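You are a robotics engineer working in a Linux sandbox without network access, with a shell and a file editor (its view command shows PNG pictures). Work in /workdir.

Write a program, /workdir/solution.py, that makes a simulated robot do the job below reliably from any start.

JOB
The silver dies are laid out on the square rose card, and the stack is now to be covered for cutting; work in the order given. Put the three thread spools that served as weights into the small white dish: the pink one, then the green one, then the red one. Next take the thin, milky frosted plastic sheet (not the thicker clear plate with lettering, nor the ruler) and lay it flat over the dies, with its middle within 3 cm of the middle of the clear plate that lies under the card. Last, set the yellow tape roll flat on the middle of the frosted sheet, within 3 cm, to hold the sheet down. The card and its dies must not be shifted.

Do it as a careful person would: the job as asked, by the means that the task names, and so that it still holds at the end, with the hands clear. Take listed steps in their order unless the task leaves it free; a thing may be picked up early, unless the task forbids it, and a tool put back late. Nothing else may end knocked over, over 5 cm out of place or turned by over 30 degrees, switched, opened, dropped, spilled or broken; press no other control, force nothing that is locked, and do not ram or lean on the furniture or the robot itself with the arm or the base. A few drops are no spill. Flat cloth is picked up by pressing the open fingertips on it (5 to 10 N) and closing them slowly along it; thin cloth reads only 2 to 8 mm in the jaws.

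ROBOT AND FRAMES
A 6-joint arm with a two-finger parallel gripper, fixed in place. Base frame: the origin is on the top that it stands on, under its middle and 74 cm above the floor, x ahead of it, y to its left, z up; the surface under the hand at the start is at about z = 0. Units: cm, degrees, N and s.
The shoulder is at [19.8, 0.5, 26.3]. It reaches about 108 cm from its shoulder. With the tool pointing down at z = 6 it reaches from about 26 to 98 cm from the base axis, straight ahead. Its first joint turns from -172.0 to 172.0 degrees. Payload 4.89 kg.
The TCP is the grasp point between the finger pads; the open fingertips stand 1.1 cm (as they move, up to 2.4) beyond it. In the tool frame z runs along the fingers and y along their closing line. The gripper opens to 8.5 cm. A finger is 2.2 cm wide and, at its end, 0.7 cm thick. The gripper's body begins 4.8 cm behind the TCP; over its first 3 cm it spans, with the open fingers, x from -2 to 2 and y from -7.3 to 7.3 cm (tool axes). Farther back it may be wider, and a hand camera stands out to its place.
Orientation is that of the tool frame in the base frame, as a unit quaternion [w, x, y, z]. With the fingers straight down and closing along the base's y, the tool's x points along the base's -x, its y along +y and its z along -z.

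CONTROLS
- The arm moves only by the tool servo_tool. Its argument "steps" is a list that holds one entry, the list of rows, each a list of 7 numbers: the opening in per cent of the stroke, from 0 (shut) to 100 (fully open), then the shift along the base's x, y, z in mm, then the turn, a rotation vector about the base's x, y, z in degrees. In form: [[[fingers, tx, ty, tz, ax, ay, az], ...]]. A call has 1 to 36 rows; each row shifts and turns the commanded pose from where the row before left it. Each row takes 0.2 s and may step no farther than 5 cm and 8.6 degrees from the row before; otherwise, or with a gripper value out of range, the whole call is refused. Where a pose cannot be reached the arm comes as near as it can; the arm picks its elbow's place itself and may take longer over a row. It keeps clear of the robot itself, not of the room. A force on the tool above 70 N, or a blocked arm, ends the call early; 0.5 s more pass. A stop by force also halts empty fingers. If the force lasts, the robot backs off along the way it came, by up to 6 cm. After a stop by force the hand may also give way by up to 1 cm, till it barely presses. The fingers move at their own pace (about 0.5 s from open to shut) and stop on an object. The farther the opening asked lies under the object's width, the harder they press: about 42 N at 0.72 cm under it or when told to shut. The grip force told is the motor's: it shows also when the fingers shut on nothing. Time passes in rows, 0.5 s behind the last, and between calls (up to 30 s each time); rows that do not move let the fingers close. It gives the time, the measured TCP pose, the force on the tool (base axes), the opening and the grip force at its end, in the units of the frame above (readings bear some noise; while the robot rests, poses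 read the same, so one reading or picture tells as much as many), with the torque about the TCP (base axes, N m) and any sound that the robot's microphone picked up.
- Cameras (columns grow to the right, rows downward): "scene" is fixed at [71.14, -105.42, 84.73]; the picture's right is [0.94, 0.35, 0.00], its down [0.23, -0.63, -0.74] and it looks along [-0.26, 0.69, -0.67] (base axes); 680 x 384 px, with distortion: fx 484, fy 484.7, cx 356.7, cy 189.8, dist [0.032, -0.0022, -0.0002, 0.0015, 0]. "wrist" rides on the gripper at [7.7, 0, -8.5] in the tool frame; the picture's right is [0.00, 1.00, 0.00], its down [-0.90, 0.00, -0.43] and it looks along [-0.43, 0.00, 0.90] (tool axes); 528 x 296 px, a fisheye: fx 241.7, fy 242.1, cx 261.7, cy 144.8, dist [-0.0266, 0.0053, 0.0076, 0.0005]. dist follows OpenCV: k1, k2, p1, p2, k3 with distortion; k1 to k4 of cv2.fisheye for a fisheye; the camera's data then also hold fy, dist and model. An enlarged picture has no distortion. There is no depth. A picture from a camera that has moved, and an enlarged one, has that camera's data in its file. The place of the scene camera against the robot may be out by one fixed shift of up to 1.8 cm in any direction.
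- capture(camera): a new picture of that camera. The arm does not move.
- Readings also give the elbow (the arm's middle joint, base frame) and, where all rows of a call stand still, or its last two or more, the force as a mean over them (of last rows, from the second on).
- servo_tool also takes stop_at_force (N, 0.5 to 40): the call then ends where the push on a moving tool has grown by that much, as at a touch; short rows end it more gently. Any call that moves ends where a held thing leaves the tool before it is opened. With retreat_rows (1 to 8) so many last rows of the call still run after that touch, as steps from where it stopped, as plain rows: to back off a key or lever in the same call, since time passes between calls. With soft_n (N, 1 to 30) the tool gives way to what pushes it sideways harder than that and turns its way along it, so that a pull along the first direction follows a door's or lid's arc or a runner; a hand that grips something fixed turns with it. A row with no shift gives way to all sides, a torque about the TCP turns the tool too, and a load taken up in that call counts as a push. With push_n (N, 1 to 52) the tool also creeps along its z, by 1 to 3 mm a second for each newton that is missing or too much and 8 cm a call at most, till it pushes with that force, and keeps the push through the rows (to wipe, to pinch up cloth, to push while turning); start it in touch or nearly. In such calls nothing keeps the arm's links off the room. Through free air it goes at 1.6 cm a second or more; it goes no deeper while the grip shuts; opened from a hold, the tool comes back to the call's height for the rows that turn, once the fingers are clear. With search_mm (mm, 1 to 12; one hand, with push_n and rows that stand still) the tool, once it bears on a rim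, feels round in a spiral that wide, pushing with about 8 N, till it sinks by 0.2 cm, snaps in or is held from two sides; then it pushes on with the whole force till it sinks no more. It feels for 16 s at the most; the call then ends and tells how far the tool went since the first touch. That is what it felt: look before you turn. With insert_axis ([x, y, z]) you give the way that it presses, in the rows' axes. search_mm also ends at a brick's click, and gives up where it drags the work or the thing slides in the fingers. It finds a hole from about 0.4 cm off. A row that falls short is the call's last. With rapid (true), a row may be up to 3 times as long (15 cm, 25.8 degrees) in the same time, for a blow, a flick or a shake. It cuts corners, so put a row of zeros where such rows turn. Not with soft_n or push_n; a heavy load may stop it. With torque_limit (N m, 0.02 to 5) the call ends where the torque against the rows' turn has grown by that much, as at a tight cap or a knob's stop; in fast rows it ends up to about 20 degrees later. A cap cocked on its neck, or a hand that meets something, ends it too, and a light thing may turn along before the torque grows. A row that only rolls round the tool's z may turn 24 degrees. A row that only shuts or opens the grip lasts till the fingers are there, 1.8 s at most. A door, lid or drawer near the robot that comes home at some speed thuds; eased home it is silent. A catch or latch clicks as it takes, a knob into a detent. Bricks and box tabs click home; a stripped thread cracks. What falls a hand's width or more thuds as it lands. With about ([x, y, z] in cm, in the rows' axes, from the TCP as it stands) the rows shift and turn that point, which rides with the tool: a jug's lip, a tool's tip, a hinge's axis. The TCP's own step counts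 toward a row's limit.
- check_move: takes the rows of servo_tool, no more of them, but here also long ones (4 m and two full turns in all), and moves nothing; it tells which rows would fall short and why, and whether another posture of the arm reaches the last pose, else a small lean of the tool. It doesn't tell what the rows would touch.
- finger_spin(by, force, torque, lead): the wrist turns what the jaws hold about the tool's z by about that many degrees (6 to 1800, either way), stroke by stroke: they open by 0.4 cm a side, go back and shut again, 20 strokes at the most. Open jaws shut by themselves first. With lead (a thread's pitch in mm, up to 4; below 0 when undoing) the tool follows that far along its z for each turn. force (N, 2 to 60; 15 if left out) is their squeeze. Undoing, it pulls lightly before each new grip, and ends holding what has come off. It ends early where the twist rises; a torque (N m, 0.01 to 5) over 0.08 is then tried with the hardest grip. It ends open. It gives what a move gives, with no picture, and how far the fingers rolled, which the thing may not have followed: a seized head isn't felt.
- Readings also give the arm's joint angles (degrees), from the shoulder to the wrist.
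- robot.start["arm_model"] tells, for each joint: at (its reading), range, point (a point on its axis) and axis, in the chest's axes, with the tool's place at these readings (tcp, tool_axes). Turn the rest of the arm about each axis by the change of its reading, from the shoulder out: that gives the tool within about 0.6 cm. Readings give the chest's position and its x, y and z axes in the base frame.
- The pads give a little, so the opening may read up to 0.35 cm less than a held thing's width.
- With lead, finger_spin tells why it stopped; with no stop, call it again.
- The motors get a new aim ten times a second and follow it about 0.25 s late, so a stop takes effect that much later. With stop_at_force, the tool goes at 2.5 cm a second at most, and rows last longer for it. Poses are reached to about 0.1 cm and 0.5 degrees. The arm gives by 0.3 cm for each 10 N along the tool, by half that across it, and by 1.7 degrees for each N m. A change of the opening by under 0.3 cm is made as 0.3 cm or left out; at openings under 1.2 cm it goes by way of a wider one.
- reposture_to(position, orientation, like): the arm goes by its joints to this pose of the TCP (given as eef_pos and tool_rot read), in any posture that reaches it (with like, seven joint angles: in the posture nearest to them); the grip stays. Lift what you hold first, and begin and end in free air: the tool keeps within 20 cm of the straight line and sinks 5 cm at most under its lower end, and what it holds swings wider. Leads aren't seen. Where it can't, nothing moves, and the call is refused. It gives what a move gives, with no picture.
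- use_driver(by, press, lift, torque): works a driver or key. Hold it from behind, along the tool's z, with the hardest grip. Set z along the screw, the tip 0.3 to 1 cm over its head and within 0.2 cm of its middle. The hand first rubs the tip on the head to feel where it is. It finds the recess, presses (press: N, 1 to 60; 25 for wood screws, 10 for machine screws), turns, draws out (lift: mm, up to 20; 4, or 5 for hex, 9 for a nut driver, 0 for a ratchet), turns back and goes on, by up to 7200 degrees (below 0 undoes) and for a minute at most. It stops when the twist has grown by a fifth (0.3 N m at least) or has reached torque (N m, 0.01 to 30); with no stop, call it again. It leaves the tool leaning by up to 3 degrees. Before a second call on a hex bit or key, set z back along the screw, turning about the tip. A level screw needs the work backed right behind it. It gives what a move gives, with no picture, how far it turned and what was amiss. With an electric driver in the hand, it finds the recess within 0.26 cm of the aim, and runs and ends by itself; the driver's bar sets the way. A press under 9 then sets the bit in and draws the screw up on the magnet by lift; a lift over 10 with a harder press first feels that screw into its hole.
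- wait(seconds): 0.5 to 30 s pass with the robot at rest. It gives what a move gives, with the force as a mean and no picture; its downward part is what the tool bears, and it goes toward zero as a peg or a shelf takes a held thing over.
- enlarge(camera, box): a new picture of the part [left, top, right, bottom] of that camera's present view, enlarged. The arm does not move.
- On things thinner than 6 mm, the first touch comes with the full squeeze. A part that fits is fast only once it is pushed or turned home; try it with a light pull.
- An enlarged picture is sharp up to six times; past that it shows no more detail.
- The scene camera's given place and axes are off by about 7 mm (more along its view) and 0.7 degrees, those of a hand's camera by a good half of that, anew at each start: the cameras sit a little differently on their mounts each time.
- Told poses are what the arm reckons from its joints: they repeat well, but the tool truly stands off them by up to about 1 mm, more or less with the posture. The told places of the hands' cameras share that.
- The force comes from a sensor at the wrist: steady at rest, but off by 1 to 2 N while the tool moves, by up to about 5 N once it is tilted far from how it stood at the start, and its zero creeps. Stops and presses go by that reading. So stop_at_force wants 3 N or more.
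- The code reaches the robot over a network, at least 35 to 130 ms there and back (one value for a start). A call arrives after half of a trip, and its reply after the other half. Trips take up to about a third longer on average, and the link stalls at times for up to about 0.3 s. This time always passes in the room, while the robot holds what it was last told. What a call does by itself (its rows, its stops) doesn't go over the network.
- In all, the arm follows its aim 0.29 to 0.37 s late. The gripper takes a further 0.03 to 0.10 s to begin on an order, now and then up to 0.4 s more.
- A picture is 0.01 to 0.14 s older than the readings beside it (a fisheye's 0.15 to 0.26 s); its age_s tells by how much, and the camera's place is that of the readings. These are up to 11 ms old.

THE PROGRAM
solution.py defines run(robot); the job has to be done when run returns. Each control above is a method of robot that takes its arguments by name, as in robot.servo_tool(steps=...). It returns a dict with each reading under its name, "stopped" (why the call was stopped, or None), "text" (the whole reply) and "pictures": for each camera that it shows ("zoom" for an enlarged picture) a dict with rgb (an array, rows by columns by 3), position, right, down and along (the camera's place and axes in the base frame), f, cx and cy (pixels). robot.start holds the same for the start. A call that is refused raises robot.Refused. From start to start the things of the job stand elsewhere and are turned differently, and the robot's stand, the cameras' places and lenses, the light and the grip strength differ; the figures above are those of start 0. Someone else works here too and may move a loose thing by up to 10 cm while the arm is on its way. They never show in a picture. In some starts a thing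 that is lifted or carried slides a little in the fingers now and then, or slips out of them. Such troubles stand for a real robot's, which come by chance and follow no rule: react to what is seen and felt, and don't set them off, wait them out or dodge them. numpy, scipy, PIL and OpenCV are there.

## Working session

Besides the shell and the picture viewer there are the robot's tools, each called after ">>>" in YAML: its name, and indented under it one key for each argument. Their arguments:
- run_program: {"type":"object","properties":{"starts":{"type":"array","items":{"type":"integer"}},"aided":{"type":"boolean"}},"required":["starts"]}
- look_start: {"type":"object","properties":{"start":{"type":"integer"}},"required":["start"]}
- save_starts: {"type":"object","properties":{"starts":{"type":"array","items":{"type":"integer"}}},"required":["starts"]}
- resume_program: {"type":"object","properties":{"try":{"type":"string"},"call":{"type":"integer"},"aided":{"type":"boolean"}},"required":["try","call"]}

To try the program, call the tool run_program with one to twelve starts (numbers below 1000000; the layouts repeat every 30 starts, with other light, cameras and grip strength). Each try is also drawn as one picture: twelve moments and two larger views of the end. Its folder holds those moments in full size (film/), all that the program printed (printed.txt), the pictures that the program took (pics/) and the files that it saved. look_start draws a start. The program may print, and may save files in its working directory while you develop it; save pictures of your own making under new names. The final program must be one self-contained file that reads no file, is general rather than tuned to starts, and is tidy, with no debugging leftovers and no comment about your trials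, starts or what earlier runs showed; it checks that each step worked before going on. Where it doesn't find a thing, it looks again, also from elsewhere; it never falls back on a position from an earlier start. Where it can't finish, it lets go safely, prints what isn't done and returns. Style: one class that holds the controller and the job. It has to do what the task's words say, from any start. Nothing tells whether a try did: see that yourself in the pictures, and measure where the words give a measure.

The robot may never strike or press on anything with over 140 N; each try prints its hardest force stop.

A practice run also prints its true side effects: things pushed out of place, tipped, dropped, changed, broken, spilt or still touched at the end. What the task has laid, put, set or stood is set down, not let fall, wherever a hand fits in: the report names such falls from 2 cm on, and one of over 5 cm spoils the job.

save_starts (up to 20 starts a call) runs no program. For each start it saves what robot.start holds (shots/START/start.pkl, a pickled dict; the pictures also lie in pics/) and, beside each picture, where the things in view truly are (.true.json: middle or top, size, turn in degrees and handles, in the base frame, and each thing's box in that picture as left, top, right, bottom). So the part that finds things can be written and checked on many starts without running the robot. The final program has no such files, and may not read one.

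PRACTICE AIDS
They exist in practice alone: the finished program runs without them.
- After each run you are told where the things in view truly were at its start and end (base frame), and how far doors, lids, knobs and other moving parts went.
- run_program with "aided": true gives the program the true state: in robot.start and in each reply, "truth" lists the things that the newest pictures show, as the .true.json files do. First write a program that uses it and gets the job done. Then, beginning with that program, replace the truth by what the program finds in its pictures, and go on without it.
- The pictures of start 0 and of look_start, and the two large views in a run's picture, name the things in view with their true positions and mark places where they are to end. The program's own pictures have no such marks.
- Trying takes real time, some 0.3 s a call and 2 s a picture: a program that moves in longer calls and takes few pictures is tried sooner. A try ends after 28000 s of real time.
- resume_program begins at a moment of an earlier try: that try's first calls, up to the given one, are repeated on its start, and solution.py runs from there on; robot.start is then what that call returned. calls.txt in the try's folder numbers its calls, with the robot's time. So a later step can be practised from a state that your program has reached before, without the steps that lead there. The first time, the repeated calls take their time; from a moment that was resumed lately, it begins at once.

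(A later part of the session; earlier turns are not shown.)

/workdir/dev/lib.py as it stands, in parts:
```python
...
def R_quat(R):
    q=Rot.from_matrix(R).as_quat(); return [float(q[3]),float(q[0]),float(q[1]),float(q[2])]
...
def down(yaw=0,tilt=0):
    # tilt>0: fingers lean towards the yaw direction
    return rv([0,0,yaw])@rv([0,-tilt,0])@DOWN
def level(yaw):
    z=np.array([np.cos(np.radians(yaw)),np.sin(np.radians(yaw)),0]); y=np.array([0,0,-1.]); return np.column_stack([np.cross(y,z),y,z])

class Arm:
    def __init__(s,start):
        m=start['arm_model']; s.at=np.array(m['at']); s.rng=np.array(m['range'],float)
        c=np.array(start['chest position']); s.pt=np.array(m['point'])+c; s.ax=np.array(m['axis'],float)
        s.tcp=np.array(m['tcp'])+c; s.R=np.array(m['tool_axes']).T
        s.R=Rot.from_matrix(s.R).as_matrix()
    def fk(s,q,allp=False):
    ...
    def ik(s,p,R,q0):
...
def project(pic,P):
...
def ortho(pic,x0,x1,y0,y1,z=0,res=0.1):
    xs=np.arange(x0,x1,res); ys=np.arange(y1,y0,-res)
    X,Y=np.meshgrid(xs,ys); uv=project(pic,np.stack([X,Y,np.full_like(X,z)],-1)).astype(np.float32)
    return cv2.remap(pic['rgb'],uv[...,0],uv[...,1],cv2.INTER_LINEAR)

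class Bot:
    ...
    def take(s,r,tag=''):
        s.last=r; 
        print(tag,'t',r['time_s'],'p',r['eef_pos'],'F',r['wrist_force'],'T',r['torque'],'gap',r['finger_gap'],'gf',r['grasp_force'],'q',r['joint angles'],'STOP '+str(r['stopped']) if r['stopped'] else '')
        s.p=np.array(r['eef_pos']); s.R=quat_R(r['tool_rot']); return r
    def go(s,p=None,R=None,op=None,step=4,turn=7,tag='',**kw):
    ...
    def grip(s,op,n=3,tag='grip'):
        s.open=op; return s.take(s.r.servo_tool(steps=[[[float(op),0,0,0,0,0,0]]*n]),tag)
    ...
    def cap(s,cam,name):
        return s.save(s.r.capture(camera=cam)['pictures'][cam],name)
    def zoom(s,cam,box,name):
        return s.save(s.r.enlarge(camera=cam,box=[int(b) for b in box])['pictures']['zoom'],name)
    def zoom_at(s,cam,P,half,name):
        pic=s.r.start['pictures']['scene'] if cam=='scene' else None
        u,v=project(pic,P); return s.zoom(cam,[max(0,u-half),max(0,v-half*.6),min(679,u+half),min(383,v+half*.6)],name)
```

View /workdir/pics/a.png

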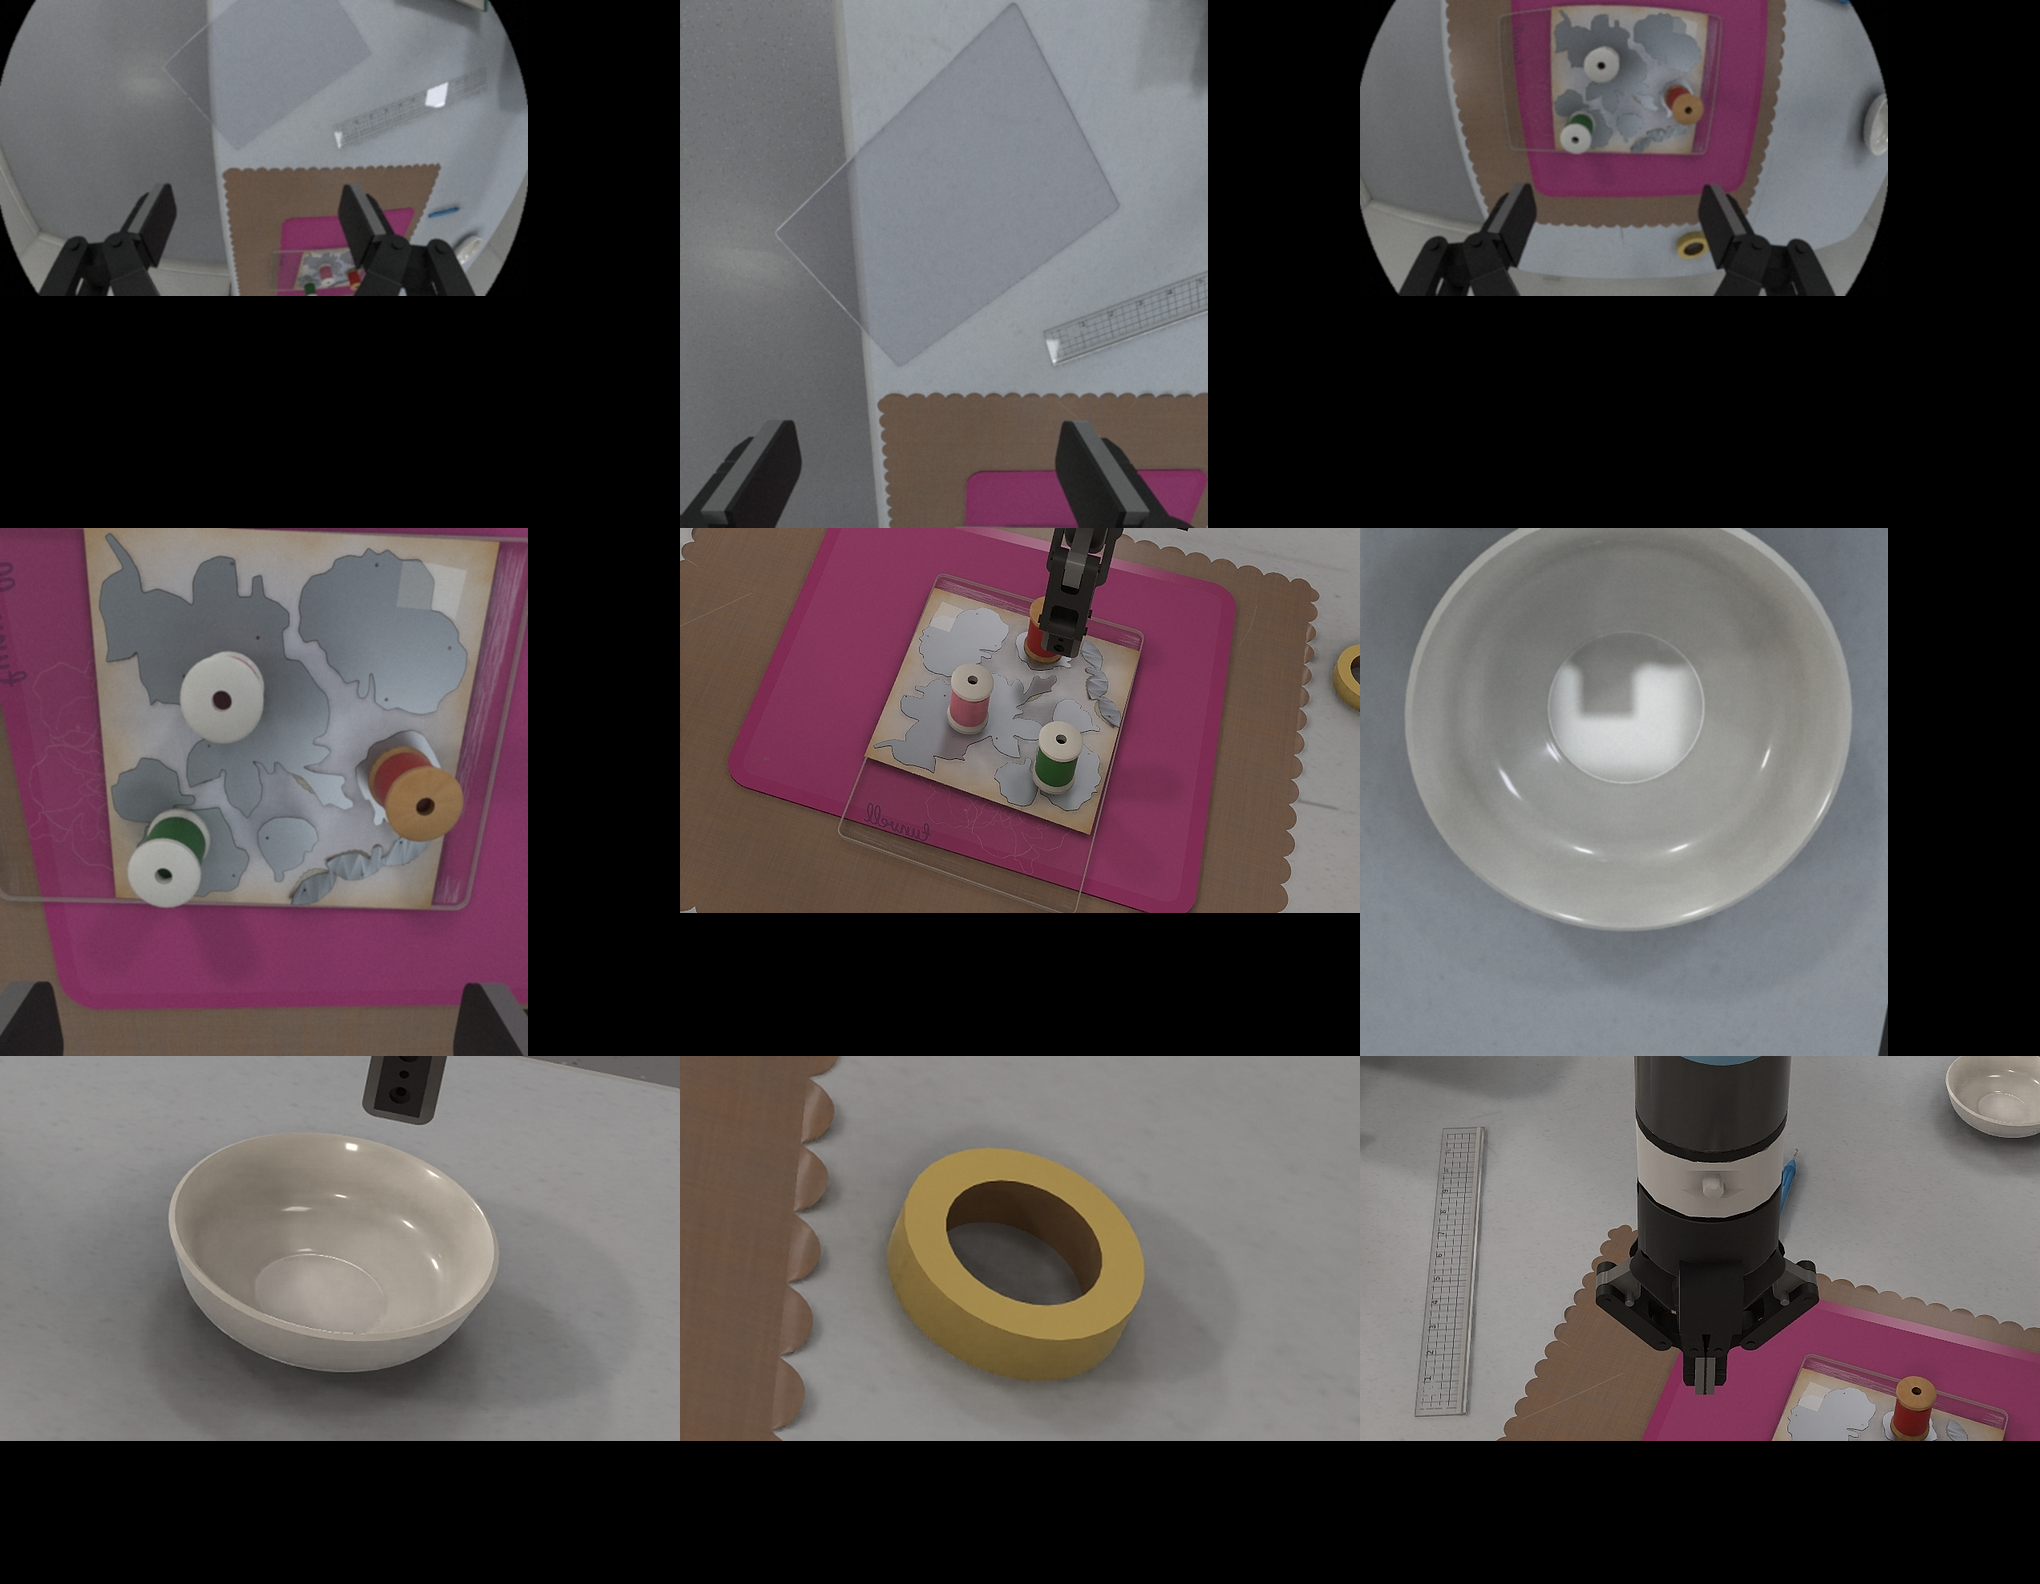

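```bash
cd /workdir/dev; python3 - <<'E'
from lib import *
st=pickle.load(open('../shots/0/start.pkl','rb')); a=Arm(st)
for sx in (-5,0,5):
  for psi in (5,10,15,20,25):
    q,e=a.ik(np.array([23.5+sx,-72.,0]),level(psi),[-100,80,0,30,20,150,0]); print(sx,psi,q,round(e,2), a.fk(q,True)[4])
q,e=a.ik(np.array([58.7,-58,15]),level(-25),[-70,60,0,90,60,-140,0]); print(q,e,a.fk(q,True)[4])
q,e=a.ik(np.array([58.7,-58,15]),level(-25),[-70,60,0,90,60,140,0]); print(q,e,a.fk(q,True)[4])
print(a.fk(np.array([-87.81, 13.89, 0.0, 103.4, 117.32, 0.03, -87.81])))
print(a.fk(np.array([-87.81, 13.89, 0.0, 103.4, 27.32, 90.03, -87.81]),True),a.fk(np.array([-87.81, 13.89, 0.0, 103.4, 27.32, 90.03, -87.81])))
d='../runs/003_start0/'
p=pickle.load(open(d+'sheet_z.pkl','rb'))
o=ortho(p,5,45,-80,-40,0,0.05)
for x in range(5,45,5): cv2.line(o,(int((x-5)/.05),0),(int((x-5)/.05),10),(255,0,0)); cv2.putText(o,str(x),(int((x-5)/.05),22),0,.4,(255,0,0))
for y in range(-80,-40,1): cv2.line(o,(0,int((-40-y)/.05)),(10,int((-40-y)/.05)),(255,0,0)); cv2.putText(o,str(y),(12,int((-40-y)/.05)+4),0,.4,(255,0,0))
g=[]
for n in ('grip0','grip40'):
    p=pickle.load(open(d+n+'.pkl','rb'))
    ys=np.arange(-10,10,.025); zs=np.arange(-16,4,.025); Y,Z=np.meshgrid(ys,zs)
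    P=p['tcp']+np.stack([0*Y,Y,Z],-1)@p['R'].T
    uv=project(p,P).astype(np.float32); im=cv2.remap(p['rgb'],uv[...,0],uv[...,1],1); im=(255*(im/255.)**.6).astype(np.uint8)
    for k in range(0,800,80): cv2.line(im,(k,0),(k,800),(0,255,0) if k==400 else (0,120,0)); cv2.line(im,(0,k),(800,k),(0,255,0) if k==640 else (0,120,0))
    g.append(im)
cv2.imwrite('../pics/a.png',np.hstack([o]+g)[...,::-1])
E
```

```text
-5 5 [-109.19   81.07    0.     44.67   35.73   24.19   89.99] 0.0 [-17.61 -69.93   9.99]
-5 10 [-108.47   84.63    0.     36.52   31.14   28.47   89.99] 0.0 [-17.38 -72.18   9.99]
-5 15 [-107.67   89.19    0.     26.34   25.53   32.67   89.99] 0.0 [-16.98 -74.41   9.99]
-5 20 [-106.8    97.26    0.      8.92   16.18   36.8    89.99] 0.0 [-16.4  -76.6    9.99]
-5 25 [-106.16  100.12    0.      2.     13.74   40.08   91.22] 1.14 [-15.65 -77.19  10.59]
0 5 [-105.47   80.13    0.     46.86   36.98   20.47   89.99] 0.0 [-12.85 -70.72   9.99]
0 10 [-104.84   83.54    0.     39.     32.53   24.84   89.99] 0.0 [-12.61 -72.95   9.99]
0 15 [-104.12   87.8     0.     29.42   27.21   29.12   89.99] 0.0 [-12.2  -75.16   9.99]
0 20 [-103.32   94.29    0.     15.27   19.55   33.32   89.99] 0.0 [-11.6  -77.35   9.99]
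0 25 [-102.66  100.23    0.      2.     13.53   36.87   91.03] 0.83 [-10.88 -78.34  10.43]
5 5 [-101.65   79.72    0.     47.81   37.52   16.65   89.99] 0.0 [ -8.05 -71.54   9.99]
5 10 [-101.12   83.08    0.     40.03   33.11   21.12   89.99] 0.0 [ -7.8  -73.75   9.99]
5 15 [-100.49   87.28    0.     30.58   27.85   25.5    89.99] 0.0 [ -7.37 -75.95   9.99]
5 20 [-99.78  93.5    0.    16.96  20.46  29.78  89.99] 0.0 [ -6.76 -78.12   9.99]
5 25 [-99.15 100.26   0.     2.    13.56  33.45  91.07] 0.73 [ -6.06 -79.22  10.39]
[-70.84  46.36   0.    95.03  51.4  -44.15  90.01] 4.1784292943888047e-13 [ 24.77 -51.93  24.99]
[-70.85  69.67   0.    87.24 246.91  44.15 -90.  ] 4.601614491679823e-14 [ 24.77 -51.94   5.  ]
(array([ 45.67, -53.57,  49.57]), array([[-0.  , -0.04,  1.  ],
       [ 0.04,  1.  ,  0.04],
       [-1.  ,  0.04, -0.  ]]))
[array([ 5.99,  0.  , 26.3 ]), array([19.78,  0.53, 26.3 ]), array([19.78,  0.53, 26.3 ]), array([  7.08, -10.17,  67.56]), array([  8.41, -44.98,  49.58]), array([ 21.1 , -44.49,  49.58]), array([ 20.72, -34.51,  39.58])] (array([ 20.16, -20.31,  39.57]), array([[-1.  ,  0.04, -0.04],
       [-0.04,  0.  ,  1.  ],
       [ 0.04,  1.  , -0.  ]]))
```

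View /workdir/pics/a.png

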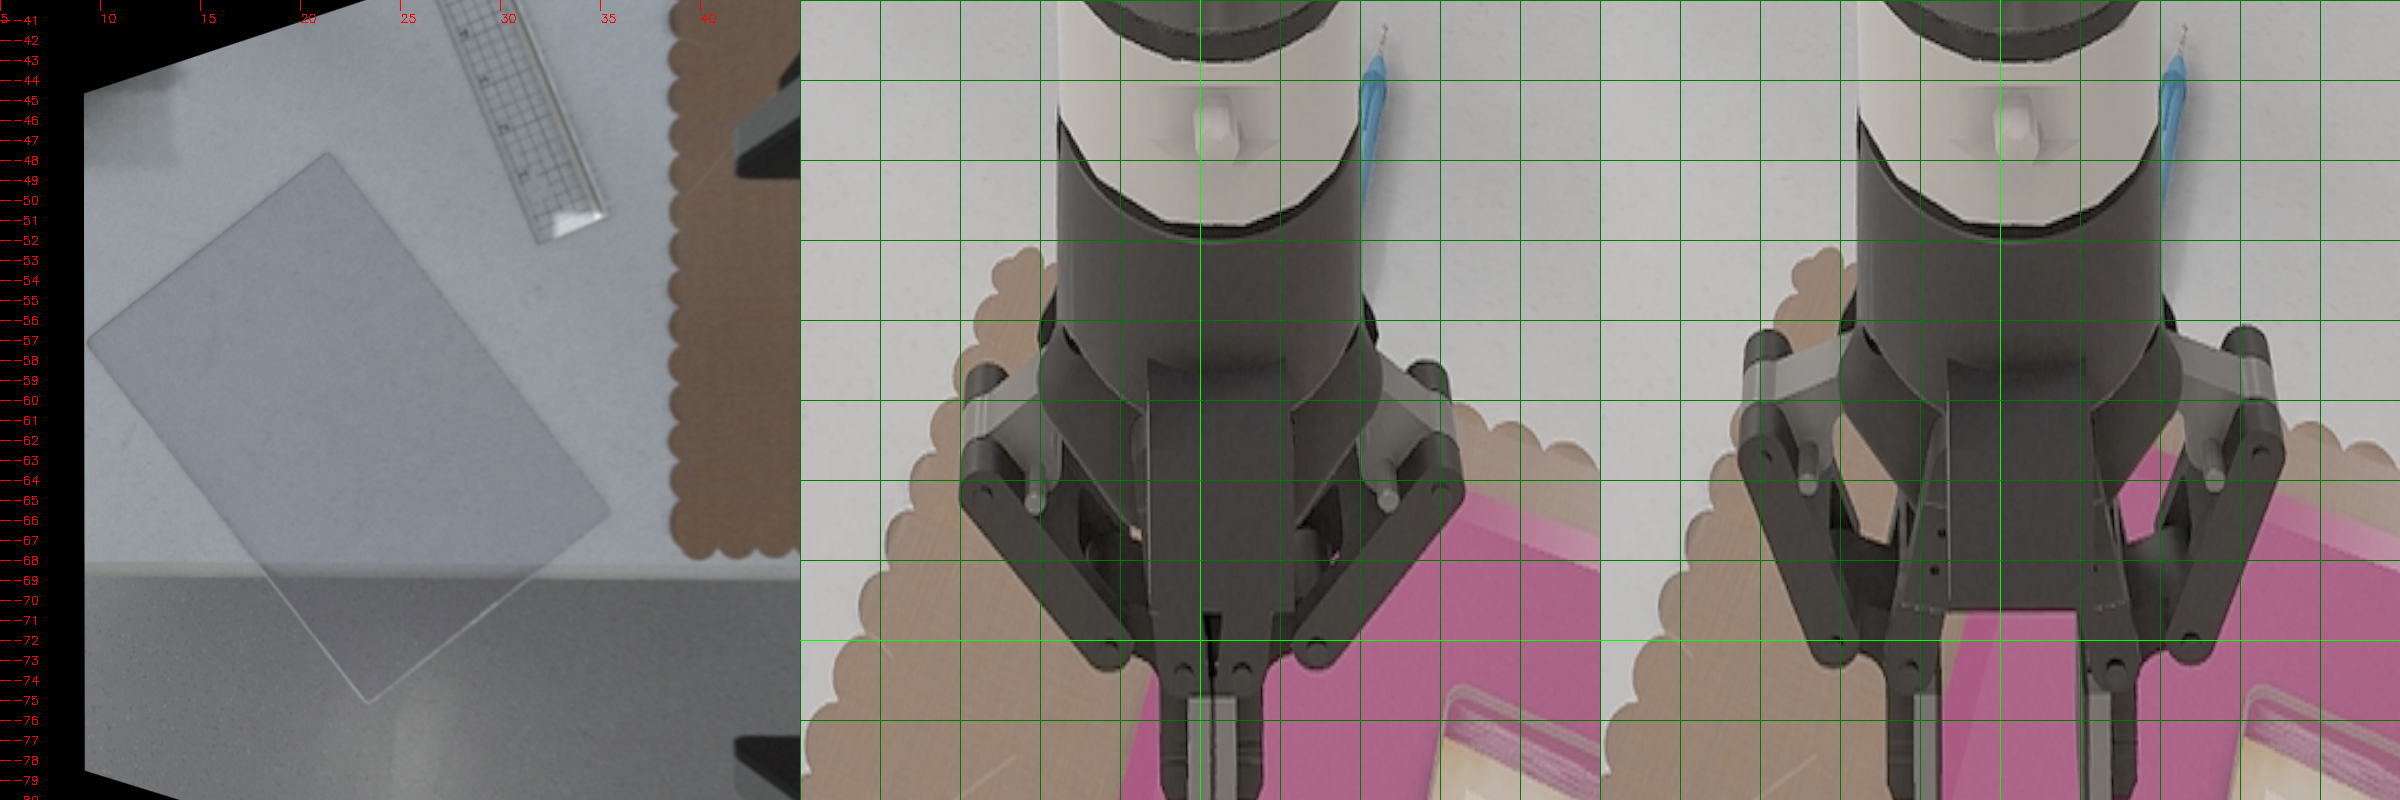

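```bash
cd /workdir/dev; cat >> lib.py <<'E'
def truth(b,names=('spool','dish','shim','washi'),cam='scene',name=None):
    r=b.r.capture(camera=cam)
    out=[t for t in r['truth'] if any(n in t['name'] for n in names)]
    for t in out: print('   TRUE',t['name'],t.get('centre'),'yaw',t.get('yaw'),'tilt',t.get('tilt'),t.get('foot_top_z'),t.get('size'))
    return out
E
cat > mont.py <<'E'
import pickle,cv2,numpy as np,sys,glob,os
def L(n):
    if n.endswith('.png'): return cv2.imread(n)
    return np.ascontiguousarray(pickle.load(open(n if n.endswith('.pkl') else n+'.pkl','rb'))['rgb'][...,::-1])
def mont(names,out,cols=3,scale=1):
    ims=[L(n) if isinstance(n,str) else n for n in names]
    for i,n in zip(ims,names):
        if isinstance(n,str): cv2.putText(i,'/'.join(n.split('/')[-3:])[-40:],(3,14),0,.45,(0,255,255))
    H=max(i.shape[0] for i in ims); W=max(i.shape[1] for i in ims)
    ims=[np.pad(i,((0,H-i.shape[0]),(0,W-i.shape[1]),(0,0))) for i in ims]
    while len(ims)%cols: ims.append(ims[0]*0)
    m=np.vstack([np.hstack(ims[r:r+cols]) for r in range(0,len(ims),cols)])
    if scale!=1: m=cv2.resize(m,None,fx=scale,fy=scale,interpolation=cv2.INTER_AREA)
    cv2.imwrite(out,m)
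if __name__=='__main__':
    mont(sys.argv[3:],'/workdir/pics/a.png',int(sys.argv[1]),float(sys.argv[2]))
E
cat > e2.py <<'E'
def run(robot):
    b=Bot(robot)
    T=robot.start['truth']
    sp=[np.array(t['centre']) for t in T if 'spool' in t['name']]
    dish=[np.array(t['centre']) for t in T if 'dish' in t['name']][0]
    for k,(s,yaw,pyaw) in enumerate(zip(sp,(-20,-20,-20),(0,-60,60))):
        b.go([s[0],s[1],14],down(yaw),op=55)
        b.cap('wrist',f'pre{k}')
        b.go([s[0],s[1],5.0],step=2)
        b.grip(25)
        b.go([s[0],s[1],12],step=2)
        b.cap('wrist',f'held{k}')
        truth(b,['spool'])
        a=np.radians(pyaw+(0 if k==0 else 180)); t=dish[:2]+2.0*np.array([np.cos(a),np.sin(a)])
        b.go([t[0],t[1],12],down(pyaw))
        b.cap('wrist',f'over{k}')
        b.go([t[0],t[1],6],step=2)
        b.go([t[0],t[1],4.0],step=.1,stop_at_force=3)
        b.take(robot.wait(seconds=.5))
        truth(b,['spool','dish'])
        b.grip(42)
        b.go([t[0],t[1],12],step=2)
        truth(b,['spool','dish'])
        b.zoom_at('scene',dish,45,f'dish{k}')
E
cat lib.py e2.py > ../solution.py
```

```text
(no output)
```

>>> run_program:
  starts: [0]
  aided: true

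```text
start 0: the program ran to its end; ended at 61 s after 51 calls; force stops 0; side effects: none; picture: runs/004_start0/film.png
truly, at the start (base frame, cm): thread spool middle [62.7, -48.3, 2.8], turned 0.0 degrees; small white dish middle [66.6, -3.5, 1.8], turned -75.0 degrees; thread spool middle [69.1, -50.7, 2.8], turned 0.0 degrees; thread spool middle [66.3, -41.0, 2.8], turned 0.0 degrees; frosted plastic shim middle [22.6, -61.0, 0.0], turned 38.0 degrees; stack of plate, topper and dies top [64.9, -48.2, 0.7], turned -1.0 degrees; washi tape roll middle [88.3, -35.8, 0.8], turned 122.0 degrees; clear grid ruler middle [27.6, -36.5, 0.1], turned 113.0 degrees; smooth top plate middle [-5.5, -58.5, 0.2], turned 89.0 degrees; cutter power button middle [-19.4, -42.3, 11.9], slid to -0.0 (shut 0.0, open 0.2)
truly, at the end (base frame, cm): thread spool middle [68.3, -3.6, 2.9], turned 17.0 degrees; small white dish middle [66.6, -3.5, 1.8], turned -75.0 degrees; thread spool middle [65.7, -2.2, 3.0], turned -38.0 degrees; thread spool middle [65.7, -5.0, 3.0], turned 81.0 degrees; frosted plastic shim middle [22.6, -61.0, 0.0], turned 38.0 degrees; stack of plate, topper and dies top [64.9, -48.2, 0.7], turned -1.0 degrees; washi tape roll middle [88.3, -35.8, 0.8], turned 122.0 degrees; blue ball stylus middle [50.8, -20.6, 0.5], turned 3.0 degrees; single rose die middle [66.4, -40.9, 0.6], turned -2.0 degrees; low-tack tape piece middle [59.1, -40.5, 0.6], turned 0.0 degrees; double rose die middle [60.7, -42.2, 0.6], turned -2.0 degrees; leaf trio die middle [70.7, -42.4, 0.6], turned 0.0 degrees; pink silicone mat middle [63.7, -44.2, 0.1], turned 0.0 degrees; rosebud die middle [69.8, -45.8, 0.6], turned -2.0 degrees; pink rose topper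 card middle [64.9, -46.1, 0.6], turned -2.0 degrees; brown non-stick liner middle [61.6, -47.6, 0.0], turned 0.0 degrees
truly, parts that move: cutter power button slides from 0 (shut) to 2 (open) mm: -0 at the start, -0 to -0 on the way, -0 at the end
aw 0.0 tilt 0 [0.7, 5.0] [2.8, 2.8, 4.3]
 t 43.9 p [66.24, -41.05, 14.04] F [0.1, 0.8, 0.2] T [-0.07, 0.02, -0.03] gap 4.73 gf 0.0 q [-45.0, 41.1, 0.0, 79.7, 120.9, 89.6, -24.9] 
 t 45.7 p [66.32, -40.96, 4.97] F [-0.1, -0.5, 0.3] T [0.1, -0.03, 0.01] gap 4.73 gf 0.1 q [-44.9, 48.3, 0.0, 82.2, 130.6, 89.7, -24.8] 
grip t 47.5 p [66.33, -40.95, 5.0] F [-0.5, -0.3, 0.4] T [0.06, -0.06, 0.0] gap 2.76 gf 24.5 q [-44.9, 48.3, 0.0, 82.2, 130.7, 89.7, -24.8] 
 t 49.0 p [66.37, -40.98, 11.92] F [0.0, 0.0, -1.1] T [0.02, -0.01, -0.03] gap 2.76 gf 24.7 q [-44.9, 42.7, 0.0, 80.6, 123.4, 89.7, -24.8] 
   TRUE thread spool [68.3, -3.6, 2.9] yaw 17.0 tilt 0 [0.7, 5.0] [2.8, 2.8, 4.3]
   TRUE thread spool [65.7, -2.2, 3.0] yaw -37.0 tilt 8 [0.6, 5.4] [2.8, 2.8, 4.3]
   TRUE thread spool [66.4, -41.0, 9.7] yaw 0.0 tilt 0 [7.6, 11.9] [2.8, 2.8, 4.3]
 t 52.4 p [65.6, -5.31, 12.02] F [-0.5, -0.9, -0.9] T [0.17, -0.08, 0.01] gap 2.76 gf 24.3 q [-17.9, 28.6, 0.0, 105.7, 134.2, 90.3, -77.8] 
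 t 54.0 p [65.6, -5.22, 6.08] F [-0.3, -0.1, 0.3] T [0.03, -0.07, 0.0] gap 2.76 gf 24.5 q [-17.8, 34.8, 0.0, 107.2, 141.9, 90.3, -77.7] 
 t 56.4 p [65.62, -5.23, 5.46] F [-0.2, 0.0, 0.9] T [0.1, -0.1, 0.01] gap 2.76 gf 24.8 q [-17.8, 35.5, 0.0, 107.3, 142.7, 90.3, -77.7] STOP stopped in row 9: the force on the tool changed by as much as was asked; the commanded pose now lies on the row's line, as far along as the tool got
 t 57.5 p [65.61, -5.23, 5.47] F [-0.2, -0.1, 1.1] T [0.1, -0.08, 0.0] gap 2.76 gf 25.1 q [-17.8, 35.5, 0.0, 107.3, 142.7, 90.3, -77.7] 
   TRUE thread spool [68.3, -3.6, 2.9] yaw 17.0 tilt 0 [0.7, 5.0] [2.8, 2.8, 4.3]
   TRUE small white dish [66.6, -3.5, 1.8] yaw -75.0 tilt 0 [0.0, 3.7] [11.0, 10.7, 3.6]
   TRUE thread spool [65.7, -2.2, 3.0] yaw -38.0 tilt 8 [0.6, 5.4] [2.8, 2.8, 4.3]
   TRUE thread spool [65.6, -5.2, 3.3] yaw 80.0 tilt 1 [1.1, 5.4] [2.8, 2.8, 4.3]
grip t 59.2 p [65.61, -5.23, 5.46] F [-0.5, -0.4, 0.5] T [0.07, -0.09, 0.0] gap 3.6 gf 0.1 q [-17.8, 35.5, 0.0, 107.3, 142.7, 90.3, -77.7] 
 t 60.8 p [65.61, -5.23, 11.96] F [-0.2, -0.2, -1.1] T [0.06, -0.04, -0.02] gap 3.6 gf 0.0 q [-17.8, 28.6, 0.0, 105.7, 134.3, 90.3, -77.7] 
   TRUE thread spool [68.3, -3.6, 2.9] yaw 17.0 tilt 0 [0.7, 5.0] [2.8, 2.8, 4.3]
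   TRUE small white dish [66.6, -3.5, 1.8] yaw -75.0 tilt 0 [0.0, 3.7] [11.0, 10.7, 3.6]
   TRUE thread spool [65.7, -2.2, 3.0] yaw -38.0 tilt 8 [0.6, 5.4] [2.8, 2.8, 4.3]
   TRUE thread spool [65.7, -5.0, 3.0] yaw 81.0 tilt 6 [0.7, 5.3] [2.8, 2.8, 4.3]
```

```bash
cd /workdir/runs/004_start0; cut -c1-200 printed.txt | head -50; python3 ../../dev/mont.py 3 1 pre0 held0 over0 pre1 held1 over1 pre2 held2 over2 dish0 dish1 dish2; tail -3 calls.txt
```

```text
 t 3.1 p [62.75, -48.35, 14.02] F [-0.3, -0.2, -0.2] T [0.03, -0.06, -0.02] gap 4.73 gf 0.0 q [-50.8, 43.2, 0.0, 75.8, 118.9, 89.9, -30.8] 
 t 5.0 p [62.69, -48.26, 5.01] F [-0.2, 0.0, -0.8] T [0.0, -0.04, 0.01] gap 4.73 gf 0.1 q [-50.8, 50.0, 0.0, 78.4, 128.3, 89.9, -30.8] 
grip t 7.1 p [62.7, -48.26, 5.04] F [-0.1, -0.2, -0.3] T [0.04, 0.0, 0.02] gap 2.76 gf 24.2 q [-50.8, 50.0, 0.0, 78.4, 128.3, 89.8, -30.8] 
 t 8.7 p [62.64, -48.35, 12.03] F [-0.1, -0.4, -0.3] T [0.09, -0.04, -0.03] gap 2.76 gf 24.5 q [-50.9, 44.5, 0.0, 76.8, 121.2, 89.9, -30.9] 
   TRUE thread spool [62.7, -48.4, 9.8] yaw 0.0 tilt 0 [7.6, 11.9] [2.8, 2.8, 4.3]
   TRUE thread spool [69.1, -50.7, 2.8] yaw 0.0 tilt 0 [0.7, 5.0] [2.8, 2.8, 4.3]
   TRUE thread spool [66.3, -41.0, 2.8] yaw 0.0 tilt 0 [0.7, 5.0] [2.8, 2.8, 4.3]
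 t 12.2 p [68.67, -3.44, 12.01] F [0.0, -0.7, -0.6] T [0.1, -0.02, -0.01] gap 2.76 gf 24.7 q [-15.4, 31.6, 0.0, 100.5, 132.0, 90.3, -15.4] 
 t 13.8 p [68.55, -3.52, 6.02] F [-0.3, -0.7, 0.1] T [0.12, -0.06, -0.03] gap 2.76 gf 24.5 q [-15.5, 37.4, 0.0, 102.1, 139.5, 90.3, -15.5] 
 t 16.2 p [68.55, -3.53, 5.47] F [-1.1, -0.2, 1.2] T [0.09, -0.04, -0.01] gap 2.76 gf 24.6 q [-15.5, 38.0, 0.0, 102.2, 140.1, 90.3, -15.5] STOP stopped in row 9: the force on the tool changed by as mu
 t 17.3 p [68.56, -3.54, 5.47] F [-1.0, -0.2, 1.0] T [0.08, -0.03, 0.0] gap 2.76 gf 24.1 q [-15.5, 38.0, 0.0, 102.2, 140.1, 90.3, -15.5] 
   TRUE thread spool [68.6, -3.6, 3.2] yaw 20.0 tilt 0 [1.1, 5.4] [2.8, 2.8, 4.3]
   TRUE small white dish [66.6, -3.5, 1.8] yaw -75.0 tilt 0 [0.0, 3.7] [11.0, 10.7, 3.6]
   TRUE thread spool [69.1, -50.7, 2.8] yaw 0.0 tilt 0 [0.7, 5.0] [2.8, 2.8, 4.3]
   TRUE thread spool [66.3, -41.0, 2.8] yaw 0.0 tilt 0 [0.7, 5.0] [2.8, 2.8, 4.3]
grip t 19.0 p [68.56, -3.54, 5.47] F [-0.3, -0.6, -0.2] T [0.11, -0.06, -0.01] gap 3.6 gf 0.1 q [-15.5, 38.0, 0.0, 102.2, 140.1, 90.3, -15.5] 
 t 20.6 p [68.63, -3.51, 11.94] F [-0.5, 0.1, -0.4] T [-0.01, -0.05, -0.02] gap 3.6 gf 0.1 q [-15.4, 31.6, 0.0, 100.6, 132.2, 90.3, -15.5] 
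   TRUE thread spool [68.2, -3.5, 2.9] yaw 15.0 tilt 0 [0.7, 5.0] [2.8, 2.8, 4.3]
   TRUE small white dish [66.6, -3.5, 1.8] yaw -75.0 tilt 0 [0.0, 3.7] [11.0, 10.7, 3.6]
   TRUE thread spool [69.1, -50.7, 2.8] yaw 0.0 tilt 0 [0.7, 5.0] [2.8, 2.8, 4.3]
   TRUE thread spool [66.3, -41.0, 2.8] yaw 0.0 tilt 0 [0.7, 5.0] [2.8, 2.8, 4.3]
 t 23.9 p [69.11, -50.62, 13.99] F [-0.1, 0.2, -0.2] T [-0.02, -0.01, -0.01] gap 4.73 gf 0.0 q [-48.3, 51.9, 0.0, 59.5, 111.0, 89.8, -28.3] 
 t 25.7 p [69.13, -50.75, 4.95] F [-0.1, -0.3, -0.6] T [0.07, -0.01, -0.01] gap 4.73 gf 0.1 q [-48.4, 58.0, 0.0, 62.0, 119.8, 89.9, -28.4] 
grip t 27.5 p [69.12, -50.77, 5.03] F [-0.5, -0.1, -0.2] T [0.05, -0.1, -0.01] gap 2.76 gf 24.9 q [-48.4, 57.9, 0.0, 62.1, 119.8, 89.9, -28.4] 
 t 29.0 p [69.09, -50.66, 11.97] F [0.0, -0.1, -1.2] T [0.04, 0.0, -0.02] gap 2.76 gf 25.1 q [-48.3, 53.0, 0.0, 60.5, 113.3, 89.9, -28.3] 
   TRUE thread spool [68.2, -3.5, 2.9] yaw 15.0 tilt 0 [0.7, 5.0] [2.8, 2.8, 4.3]
   TRUE thread spool [69.1, -50.7, 9.7] yaw 0.0 tilt 0 [7.6, 11.9] [2.8, 2.8, 4.3]
   TRUE thread spool [66.3, -41.0, 2.8] yaw 0.0 tilt 0 [0.7, 5.0] [2.8, 2.8, 4.3]
 t 32.6 p [65.55, -1.78, 12.0] F [-0.2, -1.0, -0.6] T [0.17, -0.07, -0.02] gap 2.76 gf 25.2 q [-14.6, 28.3, 0.0, 106.2, 134.4, 90.3, 45.1] 
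 t 34.2 p [65.59, -1.79, 6.0] F [-0.3, 0.1, 0.0] T [-0.02, -0.07, 0.0] gap 2.76 gf 24.2 q [-14.6, 34.7, 0.0, 107.6, 142.2, 90.3, 45.1] 
 t 36.6 p [65.62, -1.82, 5.45] F [0.2, -1.1, 0.4] T [0.08, -0.07, 0.01] gap 2.76 gf 24.7 q [-14.6, 35.4, 0.0, 107.6, 142.8, 90.3, 45.1] STOP stopped in row 9: the force on the tool changed by as much 
 t 37.7 p [65.61, -1.81, 5.45] F [0.1, -0.9, -0.1] T [0.08, -0.02, 0.0] gap 2.76 gf 25.0 q [-14.6, 35.3, 0.0, 107.6, 142.8, 90.3, 45.1] 
   TRUE thread spool [68.2, -3.4, 2.9] yaw 15.0 tilt 0 [0.7, 5.0] [2.8, 2.8, 4.3]
   TRUE small white dish [66.6, -3.5, 1.8] yaw -75.0 tilt 0 [0.0, 3.7] [11.0, 10.7, 3.6]
   TRUE thread spool [65.6, -1.9, 3.2] yaw -40.0 tilt 1 [1.1, 5.4] [2.8, 2.8, 4.3]
   TRUE thread spool [66.3, -41.0, 2.8] yaw 0.0 tilt 0 [0.7, 5.0] [2.8, 2.8, 4.3]
grip t 39.4 p [65.61, -1.81, 5.45] F [-0.1, -0.3, 0.0] T [0.06, -0.03, 0.0] gap 3.6 gf 0.1 q [-14.6, 35.3, 0.0, 107.6, 142.8, 90.3, 45.1] 
 t 40.9 p [65.61, -1.72, 11.99] F [-0.4, -0.3, -0.2] T [0.07, -0.08, -0.02] gap 3.6 gf 0.0 q [-14.5, 28.4, 0.0, 106.1, 134.3, 90.3, 45.1] 
   TRUE thread spool [68.3, -3.6, 2.9] yaw 17.0 tilt 0 [0.7, 5.0] [2.8, 2.8, 4.3]
   TRUE small white dish [66.6, -3.5, 1.8] yaw -75.0 tilt 0 [0.0, 3.7] [11.0, 10.7, 3.6]
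   TRUE thread spool [65.7, -2.2, 3.0] yaw -37.0 tilt 8 [0.6, 5.4] [2.8, 2.8, 4.3]
   TRUE thread spool [66.3, -41.0, 2.8] yaw 0.0 tilt 0 [0.7, 5.0] [2.8, 2.8, 4.3]
 t 43.9 p [66.24, -41.05, 14.04] F [0.1, 0.8, 0.2] T [-0.07, 0.02, -0.03] gap 4.73 gf 0.0 q [-45.0, 41.1, 0.0, 79.7, 120.9, 89.6, -24.9] 
 t 45.7 p [66.32, -40.96, 4.97] F [-0.1, -0.5, 0.3] T [0.1, -0.03, 0.01] gap 4.73 gf 0.1 q [-44.9, 48.3, 0.0, 82.2, 130.6, 89.7, -24.8] 
grip t 47.5 p [66.33, -40.95, 5.0] F [-0.5, -0.3, 0.4] T [0.06, -0.06, 0.0] gap 2.76 gf 24.5 q [-44.9, 48.3, 0.0, 82.2, 130.7, 89.7, -24.8] 
 t 49.0 p [66.37, -40.98, 11.92] F [0.0, 0.0, -1.1] T [0.02, -0.01, -0.03] gap 2.76 gf 24.7 q [-44.9, 42.7, 0.0, 80.6, 123.4, 89.7, -24.8] 
   TRUE thread spool [68.3, -3.6, 2.9] yaw 17.0 tilt 0 [0.7, 5.0] [2.8, 2.8, 4.3]
   TRUE thread spool [65.7, -2.2, 3.0] yaw -37.0 tilt 8 [0.6, 5.4] [2.8, 2.8, 4.3]
   TRUE thread spool [66.4, -41.0, 9.7] yaw 0.0 tilt 0 [7.6, 11.9] [2.8, 2.8, 4.3]
 t 52.4 p [65.6, -5.31, 12.02] F [-0.5, -0.9, -0.9] T [0.17, -0.08, 0.01] gap 2.76 gf 24.3 q [-17.9, 28.6, 0.0, 105.7, 134.2, 90.3, -77.8] 
49 60.8 s servo_tool
50 60.9 s capture
51 61.0 s enlarge
```

View /workdir/pics/a.png

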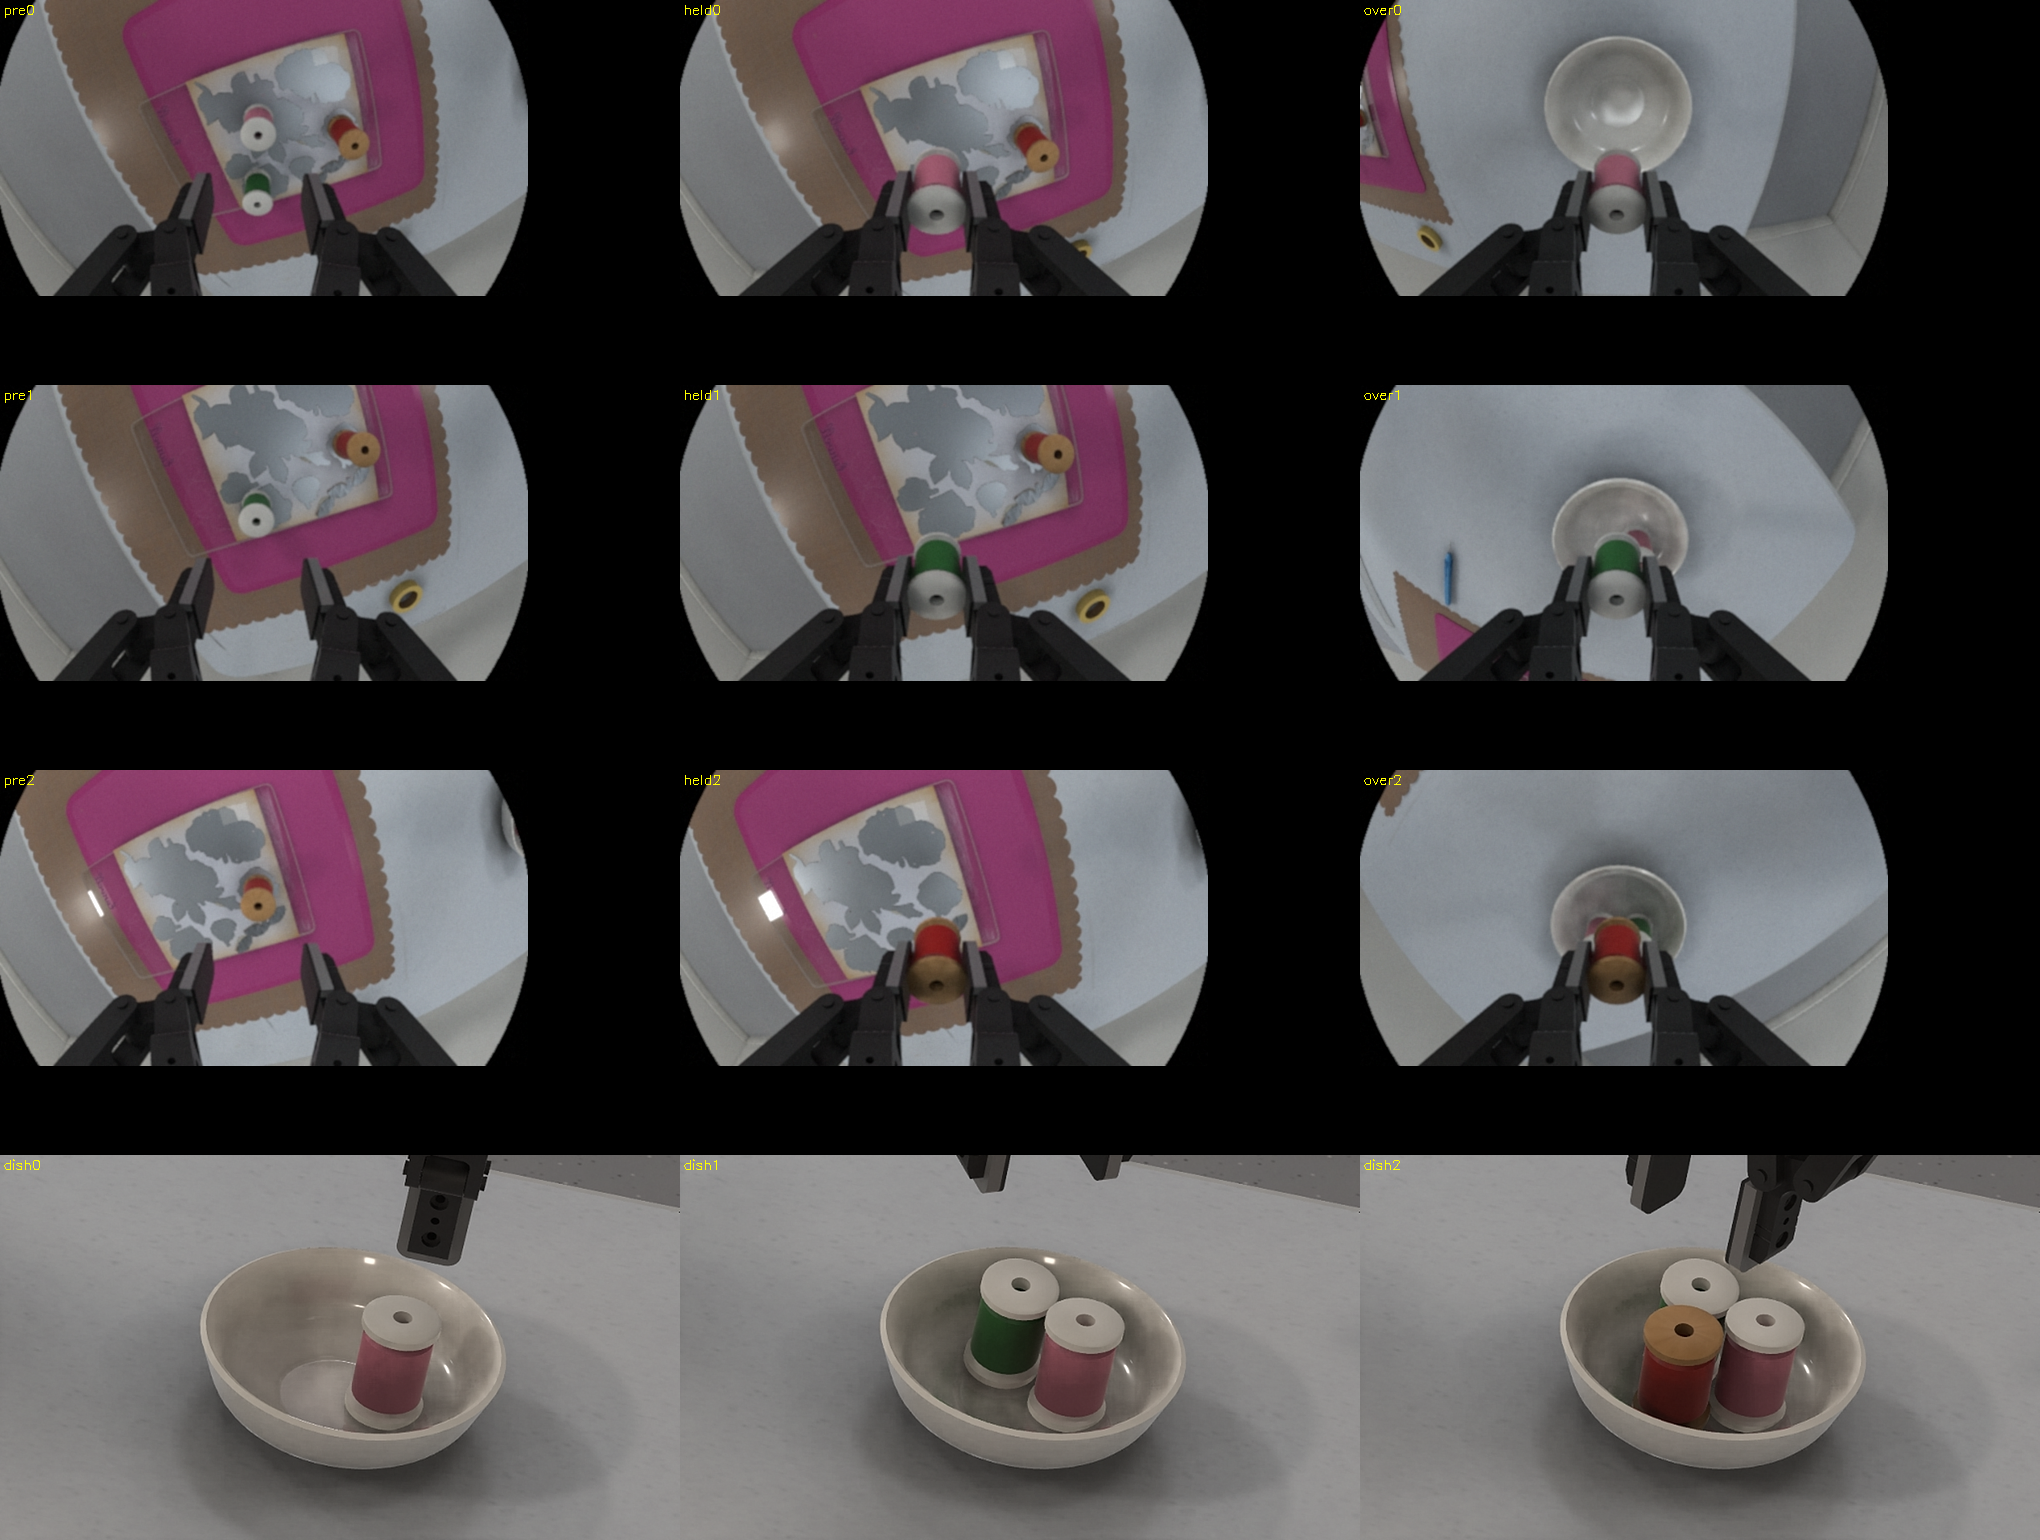

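```bash
cd /workdir/dev; python3 - <<'E'
import pickle
st=pickle.load(open('../shots/0/start.pkl','rb'))
open('model.py','w').write('MODEL='+repr({'arm_model':st['arm_model'],'chest position':st['chest position']})+'\n')
E
cat >> lib.py <<'E'
def init(robot,op):
    class R: pass
    r=robot.wait(seconds=.5)
    b=Bot.__new__(Bot); b.r=robot; b.open=op; b.take(r); b.arm=Arm(MODEL); return b
def repost(b,p,R,q0):
    q,e=b.arm.ik(np.array(p,float),R,q0); print('ik',q,e)
    r=b.r.reposture_to(position=[float(x) for x in p],orientation=R_quat(R),like=[float(x) for x in q]); b.take(r,'repost'); return r
def szoom(b,P,half,name):
    if not hasattr(b,'sc'): b.sc=b.r.capture(camera='scene')['pictures']['scene']
    u,v=project(b.sc,P); u=np.clip(u,half,679-half); v=np.clip(v,half*.56,383-half*.56)
    return b.zoom('scene',[u-half,v-half*.56,u+half,v+half*.56],name)
E
cat > e3.py <<'E'
def run(robot):
    b=init(robot,42)
    b.go([50,-40,25],down(0),op=45)
    R=level(12)
    repost(b,[14,-72.7,14],R,[-104,70,0,40,30,25,90])
    szoom(b,[10,-70,8],170,'s0')
    b.go([14,-72.7,0.05],R,step=2,stop_at_force=8)
    b.cap('wrist','w0')
    szoom(b,[14,-70,0],120,'s1')
    b.go([21.7,-71.1,0.05],R,step=1,stop_at_force=5)
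    b.cap('wrist','w1')
    szoom(b,[20,-70,0],80,'s2')
    truth(b,['shim'])
    for op in (30,20,12,0): b.grip(op,2)
    truth(b,['shim'])
    szoom(b,[20,-70,0],80,'s3')
    b.go([21.7,-71.1,4],R,step=.5)
    truth(b,['shim'])
    b.cap('wrist','w2')
    szoom(b,[20,-66,4],100,'s4')
    b.go([24,-64,10],R,step=1)
    truth(b,['shim'])
    szoom(b,[24,-60,10],120,'s5')
    repost(b,[50,-58,12],level(-27),[-70,46,0,95,51,-44,90])
    truth(b,['shim'])
    szoom(b,[50,-55,10],170,'s6')
    b.cap('wrist','w3')
E
cat lib.py model.py e3.py > ../solution.py
```

```text
(no output)
```

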